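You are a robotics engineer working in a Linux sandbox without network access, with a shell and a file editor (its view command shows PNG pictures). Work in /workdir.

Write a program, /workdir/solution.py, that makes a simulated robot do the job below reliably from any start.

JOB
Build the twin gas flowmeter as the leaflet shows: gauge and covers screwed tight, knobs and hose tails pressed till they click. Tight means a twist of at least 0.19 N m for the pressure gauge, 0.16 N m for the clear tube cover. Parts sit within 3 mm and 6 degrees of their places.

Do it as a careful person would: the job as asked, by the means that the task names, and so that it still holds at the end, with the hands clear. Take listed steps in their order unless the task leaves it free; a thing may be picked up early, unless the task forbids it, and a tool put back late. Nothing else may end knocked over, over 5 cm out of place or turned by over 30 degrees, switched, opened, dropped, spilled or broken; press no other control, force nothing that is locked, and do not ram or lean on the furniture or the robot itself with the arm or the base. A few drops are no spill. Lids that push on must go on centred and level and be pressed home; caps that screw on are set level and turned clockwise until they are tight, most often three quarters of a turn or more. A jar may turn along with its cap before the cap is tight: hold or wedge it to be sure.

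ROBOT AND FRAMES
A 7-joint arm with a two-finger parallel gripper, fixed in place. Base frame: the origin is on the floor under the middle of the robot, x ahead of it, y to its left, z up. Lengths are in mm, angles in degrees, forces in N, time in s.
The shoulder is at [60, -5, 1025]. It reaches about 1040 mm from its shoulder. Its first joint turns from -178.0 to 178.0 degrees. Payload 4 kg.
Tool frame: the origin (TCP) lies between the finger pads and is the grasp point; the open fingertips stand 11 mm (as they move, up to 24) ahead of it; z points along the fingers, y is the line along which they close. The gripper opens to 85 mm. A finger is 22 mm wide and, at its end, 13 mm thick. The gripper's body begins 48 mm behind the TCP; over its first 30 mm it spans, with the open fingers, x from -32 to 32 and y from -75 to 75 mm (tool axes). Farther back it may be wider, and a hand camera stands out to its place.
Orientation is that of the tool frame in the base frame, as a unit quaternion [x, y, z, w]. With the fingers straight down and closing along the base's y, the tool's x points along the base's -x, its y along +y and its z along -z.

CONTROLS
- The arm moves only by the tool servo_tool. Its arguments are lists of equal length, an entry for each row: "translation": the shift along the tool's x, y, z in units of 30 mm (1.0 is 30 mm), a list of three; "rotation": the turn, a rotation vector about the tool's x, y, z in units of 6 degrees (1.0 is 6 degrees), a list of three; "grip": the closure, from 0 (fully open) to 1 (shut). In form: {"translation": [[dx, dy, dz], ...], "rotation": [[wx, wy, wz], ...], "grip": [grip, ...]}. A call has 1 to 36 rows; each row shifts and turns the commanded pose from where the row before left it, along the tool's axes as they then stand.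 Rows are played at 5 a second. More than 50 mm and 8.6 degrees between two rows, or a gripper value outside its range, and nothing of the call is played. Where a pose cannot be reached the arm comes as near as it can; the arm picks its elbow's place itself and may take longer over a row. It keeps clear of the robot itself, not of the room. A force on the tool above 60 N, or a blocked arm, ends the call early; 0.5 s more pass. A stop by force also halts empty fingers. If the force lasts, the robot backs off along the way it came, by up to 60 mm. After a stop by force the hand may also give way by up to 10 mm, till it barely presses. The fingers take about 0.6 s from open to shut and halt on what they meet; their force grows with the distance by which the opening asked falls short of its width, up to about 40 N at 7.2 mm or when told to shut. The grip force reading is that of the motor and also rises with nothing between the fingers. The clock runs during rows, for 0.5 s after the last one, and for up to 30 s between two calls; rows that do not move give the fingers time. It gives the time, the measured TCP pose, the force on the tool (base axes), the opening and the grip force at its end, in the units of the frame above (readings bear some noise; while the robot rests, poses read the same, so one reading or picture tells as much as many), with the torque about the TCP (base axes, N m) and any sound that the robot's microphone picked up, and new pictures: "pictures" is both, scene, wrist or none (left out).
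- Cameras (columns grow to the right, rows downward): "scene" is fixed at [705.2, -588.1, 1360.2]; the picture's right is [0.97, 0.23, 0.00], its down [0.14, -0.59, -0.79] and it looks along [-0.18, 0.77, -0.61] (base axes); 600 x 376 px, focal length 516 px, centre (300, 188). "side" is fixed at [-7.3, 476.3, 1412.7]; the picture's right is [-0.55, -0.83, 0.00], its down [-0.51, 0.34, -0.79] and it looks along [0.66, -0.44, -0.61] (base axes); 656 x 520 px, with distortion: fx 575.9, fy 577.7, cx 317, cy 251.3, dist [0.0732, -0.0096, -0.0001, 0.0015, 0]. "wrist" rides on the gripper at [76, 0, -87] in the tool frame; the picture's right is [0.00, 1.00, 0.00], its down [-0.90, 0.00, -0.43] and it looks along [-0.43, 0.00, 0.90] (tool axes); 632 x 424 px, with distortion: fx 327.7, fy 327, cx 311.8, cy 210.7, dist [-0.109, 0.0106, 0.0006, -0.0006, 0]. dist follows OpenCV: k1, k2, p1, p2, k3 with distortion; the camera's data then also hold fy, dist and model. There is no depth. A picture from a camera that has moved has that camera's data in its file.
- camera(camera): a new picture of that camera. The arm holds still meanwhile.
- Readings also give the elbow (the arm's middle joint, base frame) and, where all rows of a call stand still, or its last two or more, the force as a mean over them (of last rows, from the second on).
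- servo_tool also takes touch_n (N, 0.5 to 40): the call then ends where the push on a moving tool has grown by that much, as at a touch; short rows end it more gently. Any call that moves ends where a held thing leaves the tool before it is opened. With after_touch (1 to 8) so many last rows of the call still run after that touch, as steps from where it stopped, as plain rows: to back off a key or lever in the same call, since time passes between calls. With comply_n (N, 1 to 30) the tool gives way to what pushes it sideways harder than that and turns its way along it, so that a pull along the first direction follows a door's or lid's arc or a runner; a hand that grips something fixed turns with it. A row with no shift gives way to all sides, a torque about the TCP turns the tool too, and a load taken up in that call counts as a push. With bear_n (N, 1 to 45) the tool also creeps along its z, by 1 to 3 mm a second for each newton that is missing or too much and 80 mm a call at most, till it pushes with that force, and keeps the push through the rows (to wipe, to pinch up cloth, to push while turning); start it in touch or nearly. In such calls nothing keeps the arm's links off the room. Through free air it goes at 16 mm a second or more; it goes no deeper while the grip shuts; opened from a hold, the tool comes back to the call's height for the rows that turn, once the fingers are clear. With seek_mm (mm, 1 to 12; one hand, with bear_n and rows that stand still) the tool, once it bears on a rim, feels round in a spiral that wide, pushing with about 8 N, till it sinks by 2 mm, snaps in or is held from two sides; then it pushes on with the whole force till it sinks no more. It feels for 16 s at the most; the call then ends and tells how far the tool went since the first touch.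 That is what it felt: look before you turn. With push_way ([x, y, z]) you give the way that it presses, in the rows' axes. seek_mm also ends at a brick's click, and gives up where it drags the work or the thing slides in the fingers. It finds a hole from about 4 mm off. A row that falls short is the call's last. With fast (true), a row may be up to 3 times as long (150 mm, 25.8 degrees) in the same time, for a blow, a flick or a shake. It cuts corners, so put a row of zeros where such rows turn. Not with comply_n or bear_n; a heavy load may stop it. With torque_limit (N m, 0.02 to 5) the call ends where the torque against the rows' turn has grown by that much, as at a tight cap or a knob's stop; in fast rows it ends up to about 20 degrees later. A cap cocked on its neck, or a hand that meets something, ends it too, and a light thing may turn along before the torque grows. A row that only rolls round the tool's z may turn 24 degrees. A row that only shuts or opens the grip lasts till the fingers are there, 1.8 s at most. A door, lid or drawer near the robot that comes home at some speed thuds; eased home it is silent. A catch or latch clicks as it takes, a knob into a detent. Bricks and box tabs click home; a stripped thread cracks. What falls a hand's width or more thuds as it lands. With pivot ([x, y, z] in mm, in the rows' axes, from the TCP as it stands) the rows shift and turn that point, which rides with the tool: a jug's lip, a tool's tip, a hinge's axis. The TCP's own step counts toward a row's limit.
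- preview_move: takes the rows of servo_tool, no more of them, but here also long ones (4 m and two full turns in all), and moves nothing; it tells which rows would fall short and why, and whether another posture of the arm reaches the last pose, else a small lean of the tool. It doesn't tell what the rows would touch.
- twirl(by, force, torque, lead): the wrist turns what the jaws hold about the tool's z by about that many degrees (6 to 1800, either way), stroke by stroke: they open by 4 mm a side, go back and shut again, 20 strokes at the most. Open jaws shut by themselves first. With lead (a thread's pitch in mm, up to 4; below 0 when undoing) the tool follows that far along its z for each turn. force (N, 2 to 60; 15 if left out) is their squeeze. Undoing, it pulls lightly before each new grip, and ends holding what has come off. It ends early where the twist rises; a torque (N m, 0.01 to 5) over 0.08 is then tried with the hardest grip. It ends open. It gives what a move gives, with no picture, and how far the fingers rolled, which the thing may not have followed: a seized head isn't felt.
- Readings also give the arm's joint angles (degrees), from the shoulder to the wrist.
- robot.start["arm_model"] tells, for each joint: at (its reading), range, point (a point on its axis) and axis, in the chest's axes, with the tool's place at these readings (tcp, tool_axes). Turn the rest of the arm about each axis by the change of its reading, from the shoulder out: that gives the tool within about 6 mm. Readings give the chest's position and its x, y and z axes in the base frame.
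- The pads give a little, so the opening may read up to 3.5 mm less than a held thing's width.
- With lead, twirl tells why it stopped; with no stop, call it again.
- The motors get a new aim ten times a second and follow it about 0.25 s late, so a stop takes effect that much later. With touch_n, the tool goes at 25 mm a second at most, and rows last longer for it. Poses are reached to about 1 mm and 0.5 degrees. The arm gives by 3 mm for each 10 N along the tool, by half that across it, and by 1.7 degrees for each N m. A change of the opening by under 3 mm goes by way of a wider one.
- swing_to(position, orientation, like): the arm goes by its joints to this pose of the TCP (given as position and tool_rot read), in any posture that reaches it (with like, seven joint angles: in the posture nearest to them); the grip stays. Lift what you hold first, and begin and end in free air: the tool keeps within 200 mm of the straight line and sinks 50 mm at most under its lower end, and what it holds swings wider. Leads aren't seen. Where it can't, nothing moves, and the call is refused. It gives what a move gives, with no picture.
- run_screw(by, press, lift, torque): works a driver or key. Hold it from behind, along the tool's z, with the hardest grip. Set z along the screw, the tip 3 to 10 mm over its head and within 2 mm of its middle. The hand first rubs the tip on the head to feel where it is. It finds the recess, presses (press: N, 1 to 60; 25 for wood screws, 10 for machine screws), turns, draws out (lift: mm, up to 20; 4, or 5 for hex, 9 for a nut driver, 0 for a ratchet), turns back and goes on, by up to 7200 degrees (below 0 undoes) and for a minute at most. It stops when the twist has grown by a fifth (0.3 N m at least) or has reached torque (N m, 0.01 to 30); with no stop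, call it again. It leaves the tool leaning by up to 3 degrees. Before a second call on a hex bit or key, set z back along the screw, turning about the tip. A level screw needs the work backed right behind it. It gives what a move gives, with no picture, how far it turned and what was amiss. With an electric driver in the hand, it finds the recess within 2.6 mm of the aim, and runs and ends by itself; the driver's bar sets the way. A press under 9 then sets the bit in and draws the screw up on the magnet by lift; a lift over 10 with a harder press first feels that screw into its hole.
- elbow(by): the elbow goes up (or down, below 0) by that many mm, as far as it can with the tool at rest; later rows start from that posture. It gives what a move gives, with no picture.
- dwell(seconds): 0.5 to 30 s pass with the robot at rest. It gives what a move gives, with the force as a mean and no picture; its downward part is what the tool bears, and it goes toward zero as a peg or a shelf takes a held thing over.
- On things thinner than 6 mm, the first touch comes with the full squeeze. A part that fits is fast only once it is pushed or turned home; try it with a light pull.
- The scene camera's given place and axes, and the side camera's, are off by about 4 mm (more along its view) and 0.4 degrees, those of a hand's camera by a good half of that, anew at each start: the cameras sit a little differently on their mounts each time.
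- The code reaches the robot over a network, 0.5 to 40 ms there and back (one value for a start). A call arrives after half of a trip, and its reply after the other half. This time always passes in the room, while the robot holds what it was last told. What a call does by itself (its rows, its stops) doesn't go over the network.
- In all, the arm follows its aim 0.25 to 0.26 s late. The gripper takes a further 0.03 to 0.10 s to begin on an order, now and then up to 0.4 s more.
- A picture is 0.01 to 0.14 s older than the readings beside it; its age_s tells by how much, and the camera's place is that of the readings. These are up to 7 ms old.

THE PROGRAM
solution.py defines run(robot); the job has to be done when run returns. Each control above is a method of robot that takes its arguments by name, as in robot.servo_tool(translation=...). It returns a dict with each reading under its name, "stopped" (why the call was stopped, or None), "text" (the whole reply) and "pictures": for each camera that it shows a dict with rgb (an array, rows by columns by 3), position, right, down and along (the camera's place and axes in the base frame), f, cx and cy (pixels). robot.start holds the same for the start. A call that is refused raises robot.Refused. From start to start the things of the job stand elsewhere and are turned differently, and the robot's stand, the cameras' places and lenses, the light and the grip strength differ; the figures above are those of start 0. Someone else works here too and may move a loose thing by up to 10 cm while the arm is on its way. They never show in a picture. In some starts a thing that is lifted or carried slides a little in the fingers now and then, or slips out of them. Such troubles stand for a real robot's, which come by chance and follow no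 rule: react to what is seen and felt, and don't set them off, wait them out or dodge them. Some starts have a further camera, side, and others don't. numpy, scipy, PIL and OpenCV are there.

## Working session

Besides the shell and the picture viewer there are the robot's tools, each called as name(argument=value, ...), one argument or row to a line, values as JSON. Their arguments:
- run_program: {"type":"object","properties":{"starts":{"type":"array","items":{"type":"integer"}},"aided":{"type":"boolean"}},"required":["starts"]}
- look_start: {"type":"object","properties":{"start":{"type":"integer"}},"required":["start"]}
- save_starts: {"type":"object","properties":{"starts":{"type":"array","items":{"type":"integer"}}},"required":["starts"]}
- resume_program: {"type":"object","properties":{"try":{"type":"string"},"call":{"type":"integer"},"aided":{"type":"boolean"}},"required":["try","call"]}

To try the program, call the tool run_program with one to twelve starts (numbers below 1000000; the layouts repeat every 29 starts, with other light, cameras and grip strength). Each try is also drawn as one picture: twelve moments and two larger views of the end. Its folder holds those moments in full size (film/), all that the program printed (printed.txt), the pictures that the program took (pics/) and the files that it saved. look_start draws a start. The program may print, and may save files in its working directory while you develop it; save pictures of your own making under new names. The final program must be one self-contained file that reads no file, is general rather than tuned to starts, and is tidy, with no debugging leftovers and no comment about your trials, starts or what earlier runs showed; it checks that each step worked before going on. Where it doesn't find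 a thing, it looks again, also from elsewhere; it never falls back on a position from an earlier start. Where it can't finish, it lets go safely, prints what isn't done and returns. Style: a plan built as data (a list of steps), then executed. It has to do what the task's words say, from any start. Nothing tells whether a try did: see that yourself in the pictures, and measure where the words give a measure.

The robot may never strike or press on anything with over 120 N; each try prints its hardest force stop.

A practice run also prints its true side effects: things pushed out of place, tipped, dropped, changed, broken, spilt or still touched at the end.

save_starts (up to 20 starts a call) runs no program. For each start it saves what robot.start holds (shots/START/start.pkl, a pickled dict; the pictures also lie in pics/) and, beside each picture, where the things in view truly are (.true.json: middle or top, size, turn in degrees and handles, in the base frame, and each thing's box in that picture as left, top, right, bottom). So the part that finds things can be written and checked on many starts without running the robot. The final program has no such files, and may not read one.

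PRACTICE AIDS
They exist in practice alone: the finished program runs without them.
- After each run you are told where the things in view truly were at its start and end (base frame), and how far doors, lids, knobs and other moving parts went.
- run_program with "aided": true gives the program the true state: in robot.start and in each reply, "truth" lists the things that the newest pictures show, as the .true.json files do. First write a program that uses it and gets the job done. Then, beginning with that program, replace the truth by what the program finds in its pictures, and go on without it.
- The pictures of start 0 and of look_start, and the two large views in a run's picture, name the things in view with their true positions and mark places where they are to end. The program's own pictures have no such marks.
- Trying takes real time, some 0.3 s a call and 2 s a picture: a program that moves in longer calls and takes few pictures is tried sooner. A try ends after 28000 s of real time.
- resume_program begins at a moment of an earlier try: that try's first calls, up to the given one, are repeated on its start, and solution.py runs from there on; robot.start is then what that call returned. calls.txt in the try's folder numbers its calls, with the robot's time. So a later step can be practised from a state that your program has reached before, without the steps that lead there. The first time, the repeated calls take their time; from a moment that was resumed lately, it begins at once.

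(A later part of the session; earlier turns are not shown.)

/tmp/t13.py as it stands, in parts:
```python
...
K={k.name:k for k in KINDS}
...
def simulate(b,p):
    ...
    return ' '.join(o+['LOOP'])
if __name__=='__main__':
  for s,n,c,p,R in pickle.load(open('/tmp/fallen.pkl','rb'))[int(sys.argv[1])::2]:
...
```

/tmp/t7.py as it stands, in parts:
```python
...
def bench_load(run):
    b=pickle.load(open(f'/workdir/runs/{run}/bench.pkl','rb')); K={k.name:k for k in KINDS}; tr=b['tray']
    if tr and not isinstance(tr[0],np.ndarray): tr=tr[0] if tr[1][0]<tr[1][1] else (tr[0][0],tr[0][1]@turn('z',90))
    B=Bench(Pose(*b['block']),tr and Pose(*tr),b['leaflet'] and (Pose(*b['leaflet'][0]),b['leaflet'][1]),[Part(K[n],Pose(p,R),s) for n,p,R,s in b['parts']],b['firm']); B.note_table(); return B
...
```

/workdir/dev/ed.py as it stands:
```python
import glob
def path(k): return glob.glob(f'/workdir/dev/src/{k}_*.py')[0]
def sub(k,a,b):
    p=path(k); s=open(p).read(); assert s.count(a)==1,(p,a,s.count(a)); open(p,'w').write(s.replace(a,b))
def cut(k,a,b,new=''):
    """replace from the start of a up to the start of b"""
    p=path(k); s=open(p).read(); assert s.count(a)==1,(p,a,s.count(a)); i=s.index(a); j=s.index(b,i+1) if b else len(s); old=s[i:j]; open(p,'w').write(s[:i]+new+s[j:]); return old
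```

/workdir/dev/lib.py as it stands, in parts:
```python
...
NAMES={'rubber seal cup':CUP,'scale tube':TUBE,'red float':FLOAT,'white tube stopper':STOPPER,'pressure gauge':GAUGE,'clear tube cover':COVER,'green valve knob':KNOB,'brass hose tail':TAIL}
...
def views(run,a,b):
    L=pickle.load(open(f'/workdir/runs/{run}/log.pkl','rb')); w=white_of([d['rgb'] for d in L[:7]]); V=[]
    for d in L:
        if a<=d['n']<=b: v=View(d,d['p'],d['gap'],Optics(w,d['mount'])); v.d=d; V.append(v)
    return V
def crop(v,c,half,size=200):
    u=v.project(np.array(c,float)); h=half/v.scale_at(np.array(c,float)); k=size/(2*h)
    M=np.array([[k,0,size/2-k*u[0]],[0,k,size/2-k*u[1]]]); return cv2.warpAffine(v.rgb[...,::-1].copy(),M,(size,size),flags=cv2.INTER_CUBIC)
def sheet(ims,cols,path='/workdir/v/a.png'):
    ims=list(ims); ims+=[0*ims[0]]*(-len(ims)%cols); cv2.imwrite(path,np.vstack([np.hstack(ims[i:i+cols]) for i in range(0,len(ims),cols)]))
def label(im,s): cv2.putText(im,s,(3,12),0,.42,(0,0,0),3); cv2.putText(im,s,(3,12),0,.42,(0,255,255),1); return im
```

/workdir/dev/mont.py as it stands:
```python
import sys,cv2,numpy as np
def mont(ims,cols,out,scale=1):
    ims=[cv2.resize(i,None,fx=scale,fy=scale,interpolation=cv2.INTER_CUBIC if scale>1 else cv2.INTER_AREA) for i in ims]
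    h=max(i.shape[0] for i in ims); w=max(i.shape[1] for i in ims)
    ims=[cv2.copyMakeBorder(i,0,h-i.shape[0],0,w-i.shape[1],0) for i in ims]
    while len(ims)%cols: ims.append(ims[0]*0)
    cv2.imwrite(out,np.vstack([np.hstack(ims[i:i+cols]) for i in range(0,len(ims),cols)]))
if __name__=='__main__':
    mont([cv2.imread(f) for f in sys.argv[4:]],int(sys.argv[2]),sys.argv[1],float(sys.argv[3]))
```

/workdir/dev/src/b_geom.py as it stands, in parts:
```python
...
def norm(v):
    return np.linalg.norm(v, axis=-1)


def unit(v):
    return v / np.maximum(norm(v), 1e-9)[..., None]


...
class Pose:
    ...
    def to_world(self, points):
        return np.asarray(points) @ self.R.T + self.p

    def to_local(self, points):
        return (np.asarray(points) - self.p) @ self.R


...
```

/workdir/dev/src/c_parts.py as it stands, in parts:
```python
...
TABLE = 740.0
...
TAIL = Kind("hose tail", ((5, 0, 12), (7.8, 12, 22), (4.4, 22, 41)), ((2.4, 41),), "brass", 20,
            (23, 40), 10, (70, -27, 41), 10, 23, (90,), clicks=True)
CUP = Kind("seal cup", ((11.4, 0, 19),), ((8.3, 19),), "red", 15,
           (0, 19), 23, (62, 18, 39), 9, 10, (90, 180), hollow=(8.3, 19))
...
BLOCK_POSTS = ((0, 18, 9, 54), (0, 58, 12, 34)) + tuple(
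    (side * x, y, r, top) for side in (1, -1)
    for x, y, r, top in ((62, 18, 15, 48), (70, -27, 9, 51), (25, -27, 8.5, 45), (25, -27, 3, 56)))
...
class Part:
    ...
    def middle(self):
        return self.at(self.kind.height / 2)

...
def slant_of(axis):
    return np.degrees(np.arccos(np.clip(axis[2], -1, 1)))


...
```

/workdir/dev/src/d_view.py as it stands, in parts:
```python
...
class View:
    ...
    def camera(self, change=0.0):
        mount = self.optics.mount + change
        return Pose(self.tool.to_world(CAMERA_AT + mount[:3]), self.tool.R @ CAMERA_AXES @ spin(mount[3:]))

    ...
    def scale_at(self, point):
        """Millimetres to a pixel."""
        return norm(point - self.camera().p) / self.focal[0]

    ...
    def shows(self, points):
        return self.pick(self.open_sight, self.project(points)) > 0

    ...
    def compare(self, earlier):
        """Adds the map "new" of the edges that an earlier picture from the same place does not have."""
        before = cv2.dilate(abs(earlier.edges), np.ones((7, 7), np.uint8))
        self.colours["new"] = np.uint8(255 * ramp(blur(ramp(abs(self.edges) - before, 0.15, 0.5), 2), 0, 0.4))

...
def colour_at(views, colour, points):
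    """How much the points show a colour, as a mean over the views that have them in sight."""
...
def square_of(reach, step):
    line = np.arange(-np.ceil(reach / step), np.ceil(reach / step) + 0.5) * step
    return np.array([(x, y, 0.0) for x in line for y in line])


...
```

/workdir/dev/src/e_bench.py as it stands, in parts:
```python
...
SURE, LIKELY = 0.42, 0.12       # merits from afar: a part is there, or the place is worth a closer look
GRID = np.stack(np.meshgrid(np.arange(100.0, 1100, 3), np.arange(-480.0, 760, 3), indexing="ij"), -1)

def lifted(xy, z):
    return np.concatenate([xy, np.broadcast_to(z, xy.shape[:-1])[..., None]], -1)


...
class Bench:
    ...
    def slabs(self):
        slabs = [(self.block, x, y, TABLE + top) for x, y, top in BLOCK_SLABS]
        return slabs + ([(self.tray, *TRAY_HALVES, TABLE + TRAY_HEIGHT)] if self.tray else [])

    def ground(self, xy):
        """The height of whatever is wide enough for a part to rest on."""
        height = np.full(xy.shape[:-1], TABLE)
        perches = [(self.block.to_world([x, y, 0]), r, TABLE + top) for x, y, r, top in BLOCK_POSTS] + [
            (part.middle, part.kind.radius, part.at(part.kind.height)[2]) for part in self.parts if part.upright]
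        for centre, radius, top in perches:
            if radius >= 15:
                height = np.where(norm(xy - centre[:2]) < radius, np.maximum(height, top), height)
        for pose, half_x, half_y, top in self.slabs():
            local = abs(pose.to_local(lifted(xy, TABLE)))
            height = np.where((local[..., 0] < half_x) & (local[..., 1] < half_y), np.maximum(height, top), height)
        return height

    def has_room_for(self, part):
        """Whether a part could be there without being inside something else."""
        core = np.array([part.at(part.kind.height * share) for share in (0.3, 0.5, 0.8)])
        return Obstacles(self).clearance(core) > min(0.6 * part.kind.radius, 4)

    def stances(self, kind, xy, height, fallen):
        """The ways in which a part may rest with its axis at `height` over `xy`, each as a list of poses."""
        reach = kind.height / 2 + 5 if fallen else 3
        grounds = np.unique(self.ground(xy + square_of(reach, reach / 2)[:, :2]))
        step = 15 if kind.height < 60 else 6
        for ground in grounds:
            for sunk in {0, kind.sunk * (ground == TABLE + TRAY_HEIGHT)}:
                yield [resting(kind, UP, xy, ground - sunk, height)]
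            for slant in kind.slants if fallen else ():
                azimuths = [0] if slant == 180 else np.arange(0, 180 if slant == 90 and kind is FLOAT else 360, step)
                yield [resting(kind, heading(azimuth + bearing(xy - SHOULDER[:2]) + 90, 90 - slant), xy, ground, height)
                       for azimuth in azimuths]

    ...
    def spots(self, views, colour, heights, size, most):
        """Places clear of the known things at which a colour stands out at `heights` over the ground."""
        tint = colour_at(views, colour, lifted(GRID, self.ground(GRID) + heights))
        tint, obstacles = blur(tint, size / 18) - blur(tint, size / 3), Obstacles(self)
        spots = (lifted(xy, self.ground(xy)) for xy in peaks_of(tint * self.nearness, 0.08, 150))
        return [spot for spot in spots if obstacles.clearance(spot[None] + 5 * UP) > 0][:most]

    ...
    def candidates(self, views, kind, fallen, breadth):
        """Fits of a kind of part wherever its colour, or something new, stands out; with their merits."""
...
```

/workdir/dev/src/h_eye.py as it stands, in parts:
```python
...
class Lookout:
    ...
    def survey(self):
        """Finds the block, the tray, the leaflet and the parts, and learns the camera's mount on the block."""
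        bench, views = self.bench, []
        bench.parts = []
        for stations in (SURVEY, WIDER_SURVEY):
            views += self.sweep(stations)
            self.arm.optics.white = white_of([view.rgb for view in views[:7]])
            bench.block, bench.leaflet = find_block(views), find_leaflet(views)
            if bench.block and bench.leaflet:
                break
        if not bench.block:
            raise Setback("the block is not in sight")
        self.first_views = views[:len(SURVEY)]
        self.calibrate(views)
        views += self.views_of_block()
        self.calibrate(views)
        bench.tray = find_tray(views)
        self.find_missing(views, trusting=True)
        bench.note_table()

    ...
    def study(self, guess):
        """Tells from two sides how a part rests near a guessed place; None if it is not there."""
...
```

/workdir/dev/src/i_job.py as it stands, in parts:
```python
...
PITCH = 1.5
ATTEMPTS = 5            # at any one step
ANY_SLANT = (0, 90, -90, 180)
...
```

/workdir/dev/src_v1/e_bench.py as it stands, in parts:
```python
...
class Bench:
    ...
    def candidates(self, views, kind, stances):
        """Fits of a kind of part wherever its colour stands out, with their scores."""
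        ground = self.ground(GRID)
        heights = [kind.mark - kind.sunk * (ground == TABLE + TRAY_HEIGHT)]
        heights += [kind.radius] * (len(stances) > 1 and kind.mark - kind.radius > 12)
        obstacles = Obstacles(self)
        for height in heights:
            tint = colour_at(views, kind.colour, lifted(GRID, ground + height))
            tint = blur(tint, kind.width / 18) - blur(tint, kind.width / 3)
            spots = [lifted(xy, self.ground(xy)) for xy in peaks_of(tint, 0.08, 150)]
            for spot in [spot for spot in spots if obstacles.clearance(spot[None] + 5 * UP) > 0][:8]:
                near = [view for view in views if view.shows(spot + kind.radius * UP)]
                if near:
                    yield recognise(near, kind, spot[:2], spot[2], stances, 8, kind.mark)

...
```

```bash
cd /workdir; tail -n 3 runs/023_start135/log.txt | cut -c1-200; tail -n 5 runs/023_start135/printed.txt; tail -n 3 runs/023_start138/log.txt | cut -c1-200; free -m; dev/lg 023_start129 "#(85[3-9]|860|94[4-9]) " 150; dev/lg 023_start139 "#(35[5-8]|47[5-8]|86[0-9]|87[01]) " 190; cat > /tmp/t33.py <<'E'
import sys; sys.path.insert(0,'/workdir/dev')
from lib import *
ims=[]
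for s,c,a,b in ((119,[696,241,789],495,790),(142,[740,86,800],255,999)):
    V=views('023_start%d'%s,a,b); c=np.array(c,float)
    V=[v for v in V if v.shows(c) and any(norm(t['centre']-c)<3 and t['name'] in NAMES for t in v.d['truth'])]
    V.sort(key=lambda v:v.scale_at(c)); W=[]
    for v in V:
        if all(unit(v.camera().p-c)@unit(w.camera().p-c)<.94 for w in W): W.append(v)
    t=[t for t in V[0].d['truth'] if norm(t['centre']-c)<3][0]; print(s,t,[v.d['n'] for v in V][:12])
    ims+=[label(crop(v,c,45,220),'%d #%d'%(s,v.d['n'])) for v in (W*5)[:5]]
sheet(ims,5)
E
python /tmp/t33.py
```

```text
   932 #506      . servo foot [737.6 118.8 782.3] az10 F [-0.5, 0.3, 1.2] Tz -0.03 [-0.02, -0.01] gap 9.6 q [ 20 -19  58  10] snap stopped in row 9: the force on the tool changed by as much as was ask
   932 #506    enter [737.06 118.76 791.  ] 20 [4 12] => None foot-mouth [ 0.5   0.09 -8.71] (0s)
   945 #511       . elbow tcp [666.8 159.4 893.5] az-30 F [0.2, 0.0, -0.2] Tz 0.04  gap 85.1 q [  13   84   44 -140]  
screw the pressure gauge tight: the pressure gauge slipped out of the fingers
press the left valve knob till it clicks: the valve knob slipped out of the fingers
   896 #552      . swing tcp [ 611.7 -109.7 1069.9] az84 F [0.3, 0.0, -0.5] Tz -0.01  gap 84.8 q [  0 -15  96 102]  
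   919 #572    take_stock  => . missing ['float'] (2s)
   927 #578    inspect float -1 => None  (0s)
               total        used        free      shared  buff/cache   available
Mem:            3987         395        3184          13         643        3591
Swap:              0           0           0
 1602 #853 tcp [362.7 517.8 769.5] az119 F [0.6, -0.8, -0.2] Tz -0.01 gap 34.1 q [1 21 89 44] 
 1604 #854 tcp [362.8 517.9 769.8] az119 F [0.3, 0.0, -0.6] Tz 0.02 gap 20.3 q [1 21 89 44] 
 1604 #854 take <stopper [369. 506. 751.] s91 err[0.1 0.1 -0.3] t90> => T(P[362. 518. 770.] az119 t-30 > P[370. 510. 764.] az-18 t61 w21+13 )
 1605 #855 foot [373.9 497.4 767.7] az119 F [0.3, -0.3, 0.2] Tz 0.01 gap 20.3 q [0 21 90 44] 
 1606 #856 foot [374.5 498.3 775.3] az119 F [0.4, 0.2, -0.2] Tz -0.02 gap 20.3 q [0 21 91 45] 
 1614 #857 foot [387.6 503.7 772.8] az-18 F [0.2, -1.0, 0.1] Tz -0.01 gap 20.3 q [51 10 56 -109] 
 1616 #858 . elbow foot [387.6 503.5 773.1] az-18 F [1.0, 0.5, -0.4] Tz 0.02 gap 20.3 q [16 47 67 -132] 
 1617 #859 foot [388.6 504.5 760.7] az-18 F [-0.5, -0.5, 0.7] Tz -0.06 gap 19.9 q [15 48 67 -133] 
 1617 #859 carry P[370. 510. 784.] az-18 t61
 1618 #860 foot [388.4 503.9 759.] az-18 F [-0.3, -0.2, -0.2] Tz 0.03 [0.02, 0.03] gap 0.2 q [15 48 67 -133] STOP 3: the held thing left the tool; the
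 1618 #860 /push_in/bring/turn_over/set_out/put_down SETBACK the stopper slipped out of the fingers
 1807 #944 tcp [392.5 469.2 768.7] az-86 F [-0.5, -0.2, -0.3] Tz 0.0 gap 34.5 q [-18 -43 14 -85] 
 1808 #945 tcp [392.4 469.2 768.7] az-86 F [0.7, -0.1, 0.1] Tz 0.01 gap 20.7 q [-18 -43 14 -85] 
 1808 #945 take <stopper [391. 484. 750.] s89 err[0.3 -0.2 -0.7] t90> => T(P[392. 470. 769.] az-86 t-30 > P[370. 510. 764.] az-18 t59 w21+13 ) (1s)
 1810 #946 foot [390.5 493.9 767.] az-86 F [0.2, -0.8, 1.1] Tz 0.04 gap 20.7 q [-16 -43 16 -87] 
 1811 #947 foot [390.3 493.7 862.6] az-86 F [0.1, 0.2, -0.1] Tz 0.02 gap 20.7 q [-7 -38 31 -98] 
 1817 #948 foot [388.6 504.2 855.2] az-18 F [0.4, -0.3, 0.3] Tz 0.04 gap 20.2 q [30 35 64 -118] thud 
 1818 #949 . elbow foot [387.8 504.2 854.8] az-18 F [0.2, -0.2, -0.3] Tz 0.02 gap 0.2 q [12 49 71 -127] 
 1818 #949 /push_in/bring/turn_over/set_out/put_down/carry SETBACK the stopper slipped out of the fingers
 576 #355 tcp [701.9 276.8 767.5] az45 F [-0.4, 0.0, -0.2] Tz 0.01 gap 29.0 q [7 -9 62 26] 
 578 #356 tcp [701.9 276.8 767.5] az45 F [0.0, -0.2, -0.4] Tz 0.01 gap 17.0 q [7 -9 62 26] 
 578 #356 take <tail [700. 276. 747.] s90 err[0.1 0.6 0.] t90> => T(P[701. 277. 767.] az45 t5 > P[342. 553. 768.] az33 t5 w16+13 ) (2s)
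 579 #357 foot [715.3 289.4 762.6] az45 F [0.4, -0.5, -0.9] Tz -0.02 gap 17.0 q [7 -9 64 26] 
 581 #358 foot [715. 289.3 846.7] az45 F [-0.5, -0.4, -0.1] Tz -0.02 [-0.02, 0.0] gap 0.0 q [7 -8 74 25] STOP 5: the held thing left the tool; the commanded pose is 
 581 #358 /push_in/bring/turn_over/set_out/put_down/carry SETBACK the hose tail slipped out of the fingers
 797 #475 tcp [340.4 528.8 787.2] az62 F [-0.3, -0.2, 0.2] Tz 0.03 gap 23.2 q [0 0 55 0] 
 798 #476 tcp [340.4 528.9 787.4] az62 F [0.8, 0.7, 0.2] Tz -0.01 gap 9.4 q [0 0 55 0] 
 798 #476 take <tail [341. 528. 760.] s0 err[0.6 0.3 0.5] t0> => T(P[341. 528. 787.] az62 t0 > P[704. 82. 828.] az7 t0 w10+13 ) (1s)
 801 #478 foot [341.1 528.3 853.4] az62 F [-0.1, -0.1, 0.6] Tz 0.01 [-0.01, -0.01] gap 0.1 q [-1 1 69 0] STOP 7: the held thing left the tool; the commanded pose is 
 801 #478 /push_in/bring/carry SETBACK the hose tail slipped out of the fingers
 1470 #860 . elbow tcp [517.2 123.1 802.7] az170 F [0.2, 0.1, -0.5] Tz -0.01 gap 22.5 q [26 -17 -6 160] 
 1471 #861 tcp [517. 122.9 822.7] az170 F [-0.7, -0.3, -0.5] Tz 0.02 gap 22.5 q [29 -16 -2 161] 
 1474 #862 tcp [515.6 123.5 1070.3] az170 F [0.6, -0.2, -0.8] Tz -0.03 gap 22.5 q [59 11 45 142] 
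 1478 #863 . swing tcp [517. 122.8 1069.7] az170 F [0.5, -0.1, -0.2] Tz 0.0 gap 22.5 q [0 23 47 131] 
 1482 #864 tcp [516.9 123.6 803.6] az170 F [-0.9, 0.6, -0.2] Tz 0.0 gap 22.5 q [41 54 -10 87] 
 1483 #865 tcp [516.9 122.7 803.3] az170 F [0.2, -0.9, -1.1] Tz 0.01 gap 22.5 q [41 54 -9 87] 
 1485 #866 tcp [517.2 122.7 782.8] az170 F [-0.9, 0.2, -0.2] Tz 0.0 gap 22.5 q [44 51 -14 88] 
 1487 #867 tcp [517.3 122.6 772.1] az170 F [0.0, 0.4, -0.1] Tz 0.0 gap 22.5 q [45 49 -16 88] 
 1488 #868 tcp [516.4 122.5 770.5] az170 F [0.6, -0.3, -0.2] Tz 0.03 gap 22.5 q [45 48 -17 88] 
 1489 #869 tcp [516.9 122.9 768.1] az170 F [1.2, 0.2, -0.2] Tz 0.0 gap 22.5 q [45 48 -17 88] 
 1490 #870 tcp [516.7 123.5 769.8] az170 F [-1.9, -0.1, 4.3] Tz 0.02 gap 0.1 q [45 48 -17 88] 
 1492 #871 tcp [516.6 123.5 769.9] az170 F [-0.8, -0.3, -0.4] Tz 0.0 gap 22.7 q [45 48 -17 88] 
 1492 #871 /drop_in/bring/turn_over/set_out/take SETBACK the fingers did not close on the float
119 {'name': 'rubber seal cup', 'centre': [697.0, 241.0, 790.0], 'size': [23.0, 23.0, 19.0], 'yaw': -156.0, 'tilt': 92, 'foot_top_z': [774.0, 806.0]} [743, 783, 788, 774, 768, 756, 754, 758, 760]
142 {'name': 'brass hose tail', 'centre': [740.0, 86.0, 800.0], 'size': [15.0, 17.0, 41.0], 'yaw': -120.0, 'tilt': 71, 'foot_top_z': [786.0, 815.0]} [357, 424, 491, 291, 353, 486, 286, 419, 415, 482, 349, 282]
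```

View /workdir/v/a.png

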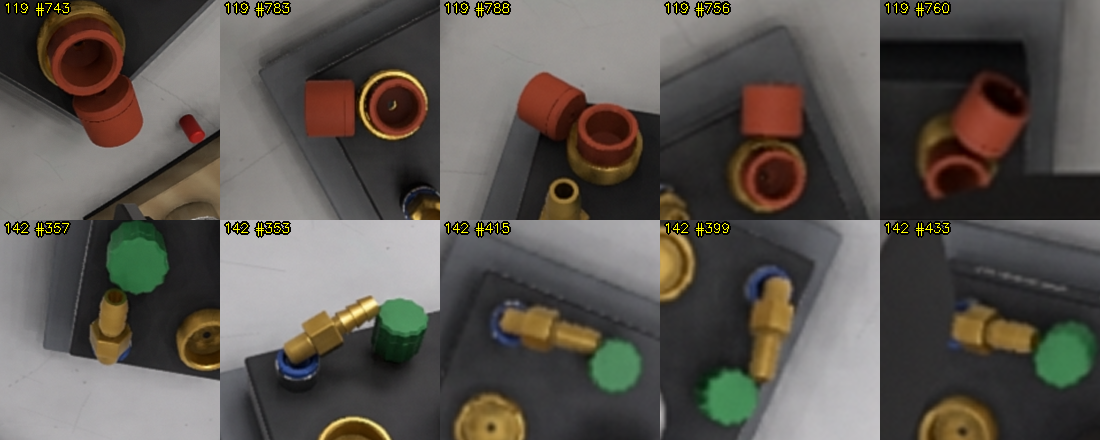

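```bash
cd /workdir/dev; ls -l --time-style=full-iso ../runs/023_start13[578]/log.txt | awk '{print $7,$9}'; uptime; cat > /tmp/e8.py <<'E'
import sys,re,glob; sys.path.insert(0,'/workdir/dev')
from ed import *
cut('e','    def ground(self','    def has_room_for','''    def ground(self, xy, least=PERCH):
        """The height of the table, the tray, the block, or a post or part with at least this radius."""
        height = np.full(xy.shape[:-1], TABLE)
        posts = [(self.block.to_world([x, y, 0]), r, TABLE + top) for x, y, r, top in BLOCK_POSTS] + [
            (part.middle, part.kind.radius, part.at(part.kind.height)[2]) for part in self.parts if part.upright]
        for centre, radius, top in posts:
            if radius >= least:
                height = np.where(norm(xy - centre[:2]) < radius, np.maximum(height, top), height)
        for pose, half_x, half_y, top in self.slabs():
            local = abs(pose.to_local(lifted(xy, TABLE)))
            height = np.where((local[..., 0] < half_x) & (local[..., 1] < half_y), np.maximum(height, top), height)
        return height

''')
sub('e','GRID = np.stack','PERCH = 15.0                    # radius of a thing on whose top a fallen part may well stay\nGRID = np.stack')
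sub('e','''        grounds = np.unique(self.ground(xy + square_of(reach, reach / 2)[:, :2]))
''','''        around = xy + square_of(reach, reach / 2)[:, :2]
        grounds = np.union1d(self.ground(around), self.ground(around, 9 if fallen else PERCH))
''')
sub('e','''        tint = colour_at(views, colour, lifted(GRID, self.ground(GRID) + heights))
''','''        ground = self.ground(GRID)
        tint = colour_at(views, colour, lifted(GRID, ground + heights)) * (self.ground(GRID, 9.5) == ground)
''')
sub('c','(23, 40), 10, (70, -27, 41), 10, 23, (90,), clicks=True)','(23, 40), 10, (70, -27, 41), 10, 23, (70, 90, 110), clicks=True)')
sub('i','ATTEMPTS = 5 ','ATTEMPTS = 7 ')
E
python /tmp/e8.py; cd /tmp; cat > t34.py <<'E'
from t13 import *
def at(run,n):
    b=bench_load(run); V=views(run,0,9999); new=[v for v in V if v.d['name'].endswith('take_stock') and v.d['n']>n][:10]
    b.parts=[Part(K[nm],Pose(p,R),sd) for nm,p,R,sd in new[-1].d['parts']]
    for v,e in zip(new,V[:10]): v.compare(e)
    wide=[v for v in V if v.d['name'].endswith('find_missing') and v.d['n']>n][:13]
    return b,V,new,wide
def test(run,n,k,c):
    b,V,new,wide=at(run,n); c=np.array(c,float)
    for W,fallen in product((new,wide),(False,True)):
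        t0=time.time(); C=[x for x in sorted(b.candidates(W,k,fallen,1 if W is new else 3),key=lambda x:-x[1]) if b.has_room_for(x[0])][:3]
        print(run,len(W),fallen,[(p.middle.round().tolist(),round(slant_of(p.axis)),round(float(m),2)) for p,m in C],'%.0fs'%(time.time()-t0),flush=True)
        if C and norm(C[0][0].middle-c)<8 and C[0][1]>.2: part=C[0][0]; break
    else: return
    near=sorted([v for v in V if v.d['n']>n and v.shows(c) and v.scale_at(c)<.75 and any(norm(np.subtract(t['centre'],c))<3 for t in v.d['truth'])],key=lambda v:v.scale_at(c))
    near=[near[0]]+[v for v in near if unit(v.camera().p-c)@unit(near[0].camera().p-c)<.9][:1]
    fits,free=study(b,near,k,part.middle[:2]); print('  study',[(p.middle.round().tolist(),round(slant_of(p.axis)),round(float(m),2)) for p,m in fits[:3]+free])
    part=max(fits+[(p,m-.06) for p,m in free],key=lambda x:x[1])[0]; print('  room',b.has_room_for(part)); b.parts.append(part); print('  ',simulate(b,part))
if __name__=='__main__':
    test(*[('023_start119',495,CUP,[697,241,790]),('023_start142',255,TAIL,[740,86,800])][int(sys.argv[1])])
E
python t34.py 0 & python t34.py 1; wait
```

```text
18:55:47.295093261 ../runs/023_start135/log.txt
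19:27:37.083007495 ../runs/023_start137/log.txt
18:55:50.523093116 ../runs/023_start138/log.txt
 19:37:50 up  3:02,  0 users,  load average: 0.01, 0.20, 2.84
023_start142 10 False [([666.0, -3.0, 808.0], 0, 0.05), ([683.0, 115.0, 808.0], 0, 0.03)] 0s
023_start119 10 False [([207.0, 213.0, 750.0], 0, 0.03), ([152.0, 241.0, 750.0], 0, 0.02)] 0s
023_start119 10 True [([710.0, 224.0, 808.0], 0, 0.73), ([710.0, 224.0, 808.0], 0, 0.73), ([737.0, 261.0, 752.0], 91, 0.07)] 7s
023_start119 13 False [([972.0, -478.0, 750.0], 0, 0.11), ([738.0, 273.0, 750.0], 0, 0.1), ([154.0, 220.0, 750.0], 0, 0.03)] 1s
023_start119 13 True [([709.0, 224.0, 808.0], 0, 0.8), ([709.0, 224.0, 808.0], 0, 0.8), ([709.0, 224.0, 808.0], 0, 0.79)] 5s
023_start142 10 True [([739.0, 86.0, 802.0], 70, 0.29), ([739.0, 86.0, 802.0], 70, 0.29)] 19s
  study [([739.0, 83.0, 802.0], 70, 0.28), ([739.0, 87.0, 802.0], 110, 0.17), ([741.0, 86.0, 799.0], 91, 0.16), ([739.0, 84.0, 802.0], 70, 0.3), ([739.0, 87.0, 802.0], 107, 0.2), ([741.0, 86.0, 799.0], 92, 0.14)]
  room True
   [0 az-103 t-30>az61 t40 w16+13 s0] OK
```

```bash
cd /workdir; ls; ls dev dev/src; cat dev/build.sh; wc -l dev/src/*; ls /tmp/t*.py
```

```text
dev
pics
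runs
shots
solution.py
start0
v
dev:
__pycache__
ba.py
base.py
base2.py
build.sh
cam.py
col.py
collect1.py
drop2.py
drop_hook.py
ed.py
hook.py
lg
lib.py
mont.py
src
src_v1
src_v2
tools
truth.py

dev/src:
a_head.py
b_geom.py
c_parts.py
d_view.py
e_bench.py
f_plan.py
g_arm.py
h_eye.py
i_job.py
#!/bin/bash
cd /workdir/dev; cat src/*.py > ../solution.py; [ "$1" = final ] || cat hook.py >> ../solution.py; [ -n "$2" ] && echo "$2" >> ../solution.py; python -m py_compile ../solution.py; rm -rf ../__pycache__
   23 dev/src/a_head.py
  172 dev/src/b_geom.py
  138 dev/src/c_parts.py
  309 dev/src/d_view.py
  340 dev/src/e_bench.py
  290 dev/src/f_plan.py
  108 dev/src/g_arm.py
  163 dev/src/h_eye.py
  311 dev/src/i_job.py
 1854 total
/tmp/t1.py
/tmp/t10.py
/tmp/t11.py
/tmp/t12.py
/tmp/t13.py
/tmp/t14.py
/tmp/t15.py
/tmp/t16.py
/tmp/t17.py
/tmp/t18.py
/tmp/t19.py
/tmp/t2.py
/tmp/t20.py
/tmp/t21.py
/tmp/t22.py
/tmp/t23.py
/tmp/t24.py
/tmp/t25.py
/tmp/t26.py
/tmp/t27.py
/tmp/t28.py
/tmp/t29.py
/tmp/t3.py
/tmp/t30.py
/tmp/t31.py
/tmp/t32.py
/tmp/t33.py
/tmp/t34.py
/tmp/t4.py
/tmp/t5.py
/tmp/t6.py
/tmp/t7.py
/tmp/t8.py
/tmp/t9.py
```

```bash
cd /workdir/dev/src; cat a_head.py b_geom.py c_parts.py
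```

```text
"""Builds the twin gas flowmeter from its loose parts, by hand camera and touch.

Lengths are in mm, angles in degrees, forces in N and torques in N m.
"""
from collections import Counter
from contextlib import suppress
from dataclasses import dataclass, field
from functools import cached_property, lru_cache
from itertools import combinations, product, takewhile

import cv2
import numpy as np
from scipy import ndimage
from scipy.optimize import least_squares
from scipy.spatial.transform import Rotation

UP = np.array([0.0, 0.0, 1.0])


class Setback(Exception):
    """Something did not work out; the step may be tried again."""


# ---------------------------------------------------------------- geometry

def sin(angle):
    return np.sin(np.radians(angle))


def cos(angle):
    return np.cos(np.radians(angle))


def norm(v):
    return np.linalg.norm(v, axis=-1)


def unit(v):
    return v / np.maximum(norm(v), 1e-9)[..., None]


def bearing(v):
    return np.degrees(np.arctan2(v[..., 1], v[..., 0]))


def heading(azimuth, elevation=0.0):
    return np.array([cos(azimuth) * cos(elevation), sin(azimuth) * cos(elevation), sin(elevation)])


def turn(axes, *angles):
    return Rotation.from_euler(axes, angles if len(angles) > 1 else angles[0], degrees=True).as_matrix()


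def spin(vector):
    return Rotation.from_rotvec(vector, degrees=True).as_matrix()


def spin_of(matrix):
    return Rotation.from_matrix(matrix).as_rotvec(degrees=True)


def wrapped(angle):
    return (angle + 180) % 360 - 180


def attitude(azimuth, tilt):
    """Tool axes with the camera on the side `azimuth` and the fingers leaning that way by `tilt`."""
    return turn("ZY", azimuth, -tilt) @ np.diag([1.0, -1.0, -1.0])


def azimuth_of(R):
    return bearing(R[:, 1]) + 90


def tool_up(tilt):
    """The room's up direction in the frame of a tool that leans by `tilt`."""
    return np.array([sin(tilt), 0.0, -cos(tilt)])


def lean_of(axis):
    """The tool's tilt at which an axis in its frame points straight up."""
    return np.degrees(np.arctan2(axis[0], -axis[2]))


@dataclass(frozen=True, eq=False)
class Pose:
    p: np.ndarray
    R: np.ndarray

    def shifted(self, by):
        return Pose(self.p + by, self.R)

    def raised(self, by):
        return self.shifted(by * UP)

    def turned(self, angle, centre):
        """This pose after a turn about the vertical through `centre`."""
        about = turn("z", angle)
        return Pose(centre + about @ (self.p - centre), about @ self.R)

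    def to_world(self, points):
        return np.asarray(points) @ self.R.T + self.p

    def to_local(self, points):
        return (np.asarray(points) - self.p) @ self.R


# ---------------------------------------------------------------- the robot's build

SHOULDER = np.array([60.0, 0.0, 1025.0])
UPPER_ARM, FOREARM, HAND_LENGTH = 420.8, 314.4, 309.5
REACH = 722.0
FULL_GAP = 85.0
PAD_HALF_WIDTH, PAD_LENGTH = 11.0, 37.0
CAMERA_AT = np.array([76.0, 0.0, -87.0])
CAMERA_AXES = np.array([[0.0, 1.0, 0.0], [-0.9022, 0.0, -0.4312], [-0.4312, 0.0, 0.9022]]).T
FLANGE = np.diag([-1.0, -1.0, 1.0])


def wrist_of(pose):
    return pose.p - HAND_LENGTH * pose.R[:, 2] - SHOULDER


def joints_for(pose):
    """Joint angles for a pose, with the elbow straight up."""
    wrist = wrist_of(pose)
    bend = (wrist @ wrist - UPPER_ARM ** 2 - FOREARM ** 2) / (2 * UPPER_ARM * FOREARM)
    q4 = np.degrees(np.arccos(np.clip(bend, -1, 1)))
    q2 = np.degrees(np.arctan2(norm(wrist[:2]), wrist[2])
                    - np.arctan2(FOREARM * sin(q4), UPPER_ARM + FOREARM * cos(q4)))
    q1 = bearing(wrist)
    m = turn("ZY", q1, q2 + q4).T @ pose.R @ FLANGE
    q5, q6, q7 = np.degrees([-np.arctan2(m[1, 2], m[0, 2]), np.arccos(np.clip(m[2, 2], -1, 1)),
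                             -np.arctan2(m[2, 1], -m[2, 0])])
    return np.array([q1, q2, 0.0, q4, q5, q6, q7])


def pose_for(q):
    forearm = turn("ZY", q[0], q[1] + q[3])
    R = forearm @ turn("ZYZ", -q[4], q[5], -q[6]) @ FLANGE
    upper = turn("ZY", q[0], q[1])[:, 2]
    return Pose(SHOULDER + UPPER_ARM * upper + FOREARM * forearm[:, 2] + HAND_LENGTH * R[:, 2], R)


def ease(pose):
    """Roughly how many degrees a pose is from the arm's limits and its straight wrist."""
    q = joints_for(pose)
    return min((REACH - norm(wrist_of(pose))) / 2, 138 - q[3], 140 - abs(q[4]), q[5] - 16, 110 - q[5],
               160 - abs(q[6]))


def within_reach(pose):
    """The pose, drawn in towards the shoulder if the arm is too short for it."""
    wrist = wrist_of(pose)
    excess = norm(wrist[:2]) - np.sqrt(max((REACH + 3) ** 2 - wrist[2] ** 2, 0.0))
    return pose.shifted(-max(excess, 0.0) * heading(bearing(wrist)))


def aloft(pose):
    """The pose, raised above everything on the table."""
    return within_reach(pose.raised(max(0.0, TABLE + 330 - pose.p[2])))


def fingertip(gap):
    """How far the fingertips stand ahead of the TCP."""
    return np.sqrt(57.0 ** 2 - (gap / 2 - 6.3) ** 2) - 33.0


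def box_surface(low, high, spacing):
    lines = [np.linspace(a, b, int(np.ceil((b - a) / spacing)) + 1) for a, b in zip(low, high)]
    grid = np.stack(np.meshgrid(*lines), -1).reshape(-1, 3)
    return grid[(np.isclose(grid, low) | np.isclose(grid, high)).any(1)]


def finger_boxes(gap):
    """Corners of the boxes round one finger and its links, on the +y side."""
    tip, inner = fingertip(gap), gap / 2
    joint = np.array([0, inner + 25.6, tip - 50])
    knuckle = np.array([0, 55 + gap / 10, -63 - gap / 3.6])
    link = [joint + (knuckle - joint) * share for share in (0.2, 0.45, 0.7, 0.95)]
    return [((-PAD_HALF_WIDTH, inner, tip - 38), (PAD_HALF_WIDTH, inner + 13, tip)),
            ((-20, inner, tip - 62), (20, inner + 31, tip - 38))] + [(at - (15, 9, 9), at + (15, 9, 9)) for at in link]


@lru_cache(None)
def hand_points(*gaps):
    """Points on the hand's surface in the tool frame, with the fingers at each of these gaps."""
    finger = np.vstack([box_surface(*box, step) for gap in gaps
                        for box, step in zip(finger_boxes(gap), (4, 9, 15, 15, 15, 15))])
    body = [((-35, -50, -78), (35, 50, -46)), ((-46, -54, -310), (46, 54, -78)),
            ((-61, -26, -125), (-35, 26, -68)), ((35, -32, -125), (103, 32, -72)),
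            ((35, -50, -175), (86, 50, -112))]
    return np.vstack([finger, finger * [1, -1, 1]] + [box_surface(*box, 18) for box in body])


# ---------------------------------------------------------------- the kit

TABLE = 740.0
TRAY_HALVES, TRAY_HEIGHT = (130.0, 135.0), 20.0


@dataclass(frozen=True, eq=False)
class Kind:
    """A round part; heights count from its foot along its axis."""
    name: str
    body: tuple             # cylinders: radius, from, to
    rings: tuple            # further circles that show: radius, height
    colour: str
    mark: float             # height at which that colour shows best
    band: tuple             # the stretch that the pads may hold
    width: float            # gap of the fingers on it
    seat: tuple             # where its foot ends up, in the block's frame (mirrored in x for the twin)
    travel: float           # how far it slides or screws from first contact to its seat
    pad_floor: float        # the pads stay above this height, clear of the seat
    slants: tuple           # angles from upright at which it may lie when it has fallen
    clear: bool = False
    hollow: tuple = ()      # radius and height of an opening that tells its ends apart
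    sunk: float = 0.0       # how deep it stands in its hole in the tray
    twist: float = 0.0      # torque that counts as tight
    clicks: bool = False

    @property
    def height(self):
        return self.body[-1][2]

    @property
    def radius(self):
        return max(r for r, _, _ in self.body)

    @property
    def bulk(self):
        """Its stoutest cylinder."""
        return max(self.body, key=lambda cylinder: cylinder[0] ** 2 * (cylinder[2] - cylinder[1]))

    @property
    def count(self):
        return 2 if self.seat[0] else 1


GAUGE = Kind("pressure gauge", ((8, 0, 12), (21, 12, 31)), ((19.3, 32),), "white", 32,
             (12, 30), 42, (0, 18, 47), 6.5, 13, (25, 49, 90, 125, 155, 180), twist=0.19)
KNOB = Kind("valve knob", ((10.6, 0, 18),), (), "green", 15,
            (0, 18), 22, (25, -27, 45), 11, 3, (90, 180), hollow=(3.5, 0), clicks=True)
TAIL = Kind("hose tail", ((5, 0, 12), (7.8, 12, 22), (4.4, 22, 41)), ((2.4, 41),), "brass", 20,
            (23, 40), 10, (70, -27, 41), 10, 23, (70, 90, 110), clicks=True)
CUP = Kind("seal cup", ((11.4, 0, 19),), ((8.3, 19),), "red", 15,
           (0, 19), 23, (62, 18, 39), 9, 10, (90, 180), hollow=(8.3, 19))
TUBE = Kind("scale tube", ((8, 0, 18), (8, 18, 80)), ((8, 73),), "cyan", 50,
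            (45, 80), 16, (62, 18, 43), 14.5, 56, (75, 90), clear=True, sunk=16)
FLOAT = Kind("float", ((4.9, 0, 17.8),), (), "red", 12,
             (0, 18), 10, (62, 18, 63), 60, 7.5, (90,))
STOPPER = Kind("stopper", ((5.4, 0, 8), (10.5, 8, 18.2), (8.8, 18.2, 19.7)), (), "white", 19,
               (8, 19), 21, (62, 18, 115), 8, 9, (53, 90, 180))
COVER = Kind("tube cover", ((19.5, 0, 12.5), (18, 12.5, 97), (18.2, 97, 100.3), (16, 100.3, 103)), (), "dark", 101,
             (65, 103), 36, (62, 18, 39.3), 5.8, 78, (77, 90, 103), clear=True, twist=0.16)
KINDS = (GAUGE, KNOB, TAIL, CUP, TUBE, FLOAT, STOPPER, COVER)

# The block, in its own frame on the table: slabs (half length, half width, top) and posts (x, y, radius, top).
BLOCK_SLABS = ((110.2, 60.1, 11.2), (90.0, 44.9, 37.8))
BLOCK_POSTS = ((0, 18, 9, 54), (0, 58, 12, 34)) + tuple(
    (side * x, y, r, top) for side in (1, -1)
    for x, y, r, top in ((62, 18, 15, 48), (70, -27, 9, 51), (25, -27, 8.5, 45), (25, -27, 3, 56)))
# Its circles: x, y, radius, height, and +1 for an outer rim or -1 for a hole.
BLOCK_RINGS = tuple((side * x, y, r, z, way) for side in (1, -1) for x, y, r, z, way in (
    (62, 18, 14.2, 48.7, 1), (62, 18, 1.8, 39, -1), (70, -27, 8.7, 51.1, 1), (70, -27, 5.2, 51.1, -1)))


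@dataclass(eq=False)
class Part:
    kind: Kind
    pose: Pose              # origin at the foot, z along the axis
    side: int = 0           # the side of the block on which it is fitted; 0 while it is loose

    @property
    def axis(self):
        return self.pose.R[:, 2]

    @property
    def middle(self):
        return self.at(self.kind.height / 2)

    @property
    def upright(self):
        return self.axis[2] > 0.99

    @property
    def slanting(self):
        """Whether it lies or leans, being neither upright nor upside down."""
        return abs(self.axis[2]) <= 0.99

    @property
    def bottom(self):
        return self.pose.p[2] - lift_of(self.kind, self.axis)

    def at(self, height):
        return self.pose.p + height * self.axis

    def flipped(self):
        return Part(self.kind, Pose(self.at(self.kind.height), frame_along(-self.axis)))

    def carried(self, hand):
        """This part, posed in the tool frame, as it is in the room."""
        return Part(self.kind, Pose(hand.to_world(self.pose.p), hand.R @ self.pose.R))

    def gripped(self, hand):
        """This part in the tool frame, once the fingers have centred and squared it."""
        axis = hand.R.T @ self.axis
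        axis = unit(axis * ([0, 1, 0] if abs(axis[1]) > 0.7 else [1, 0, 1]))
        middle = hand.to_local(self.middle) * [1, 0, 1]
        return Part(self.kind, Pose(middle - self.kind.height / 2 * axis, frame_along(axis)))

    def surface(self):
        return self.pose.to_world(np.vstack([circle(r, z * UP, 6)[0] for r, low, high in self.kind.body
                                             for z in np.linspace(low, high, 5)]))


def slant_of(axis):
    return np.degrees(np.arccos(np.clip(axis[2], -1, 1)))


def frame_along(axis):
    return turn("ZY", bearing(axis), slant_of(axis))


def lift_of(kind, axis):
    """How high the middle of a part's foot is above the part's lowest point."""
    return max(r * norm(axis[:2]) - z * axis[2] for r, low, high in kind.body for z in (low, high))


def resting(kind, axis, xy, ground, height):
    """Pose of a part that rests on the ground with its axis at `height` over `xy`."""
    return Pose(np.array([*(xy - height * axis[:2]), ground + lift_of(kind, axis)]), frame_along(axis))
```

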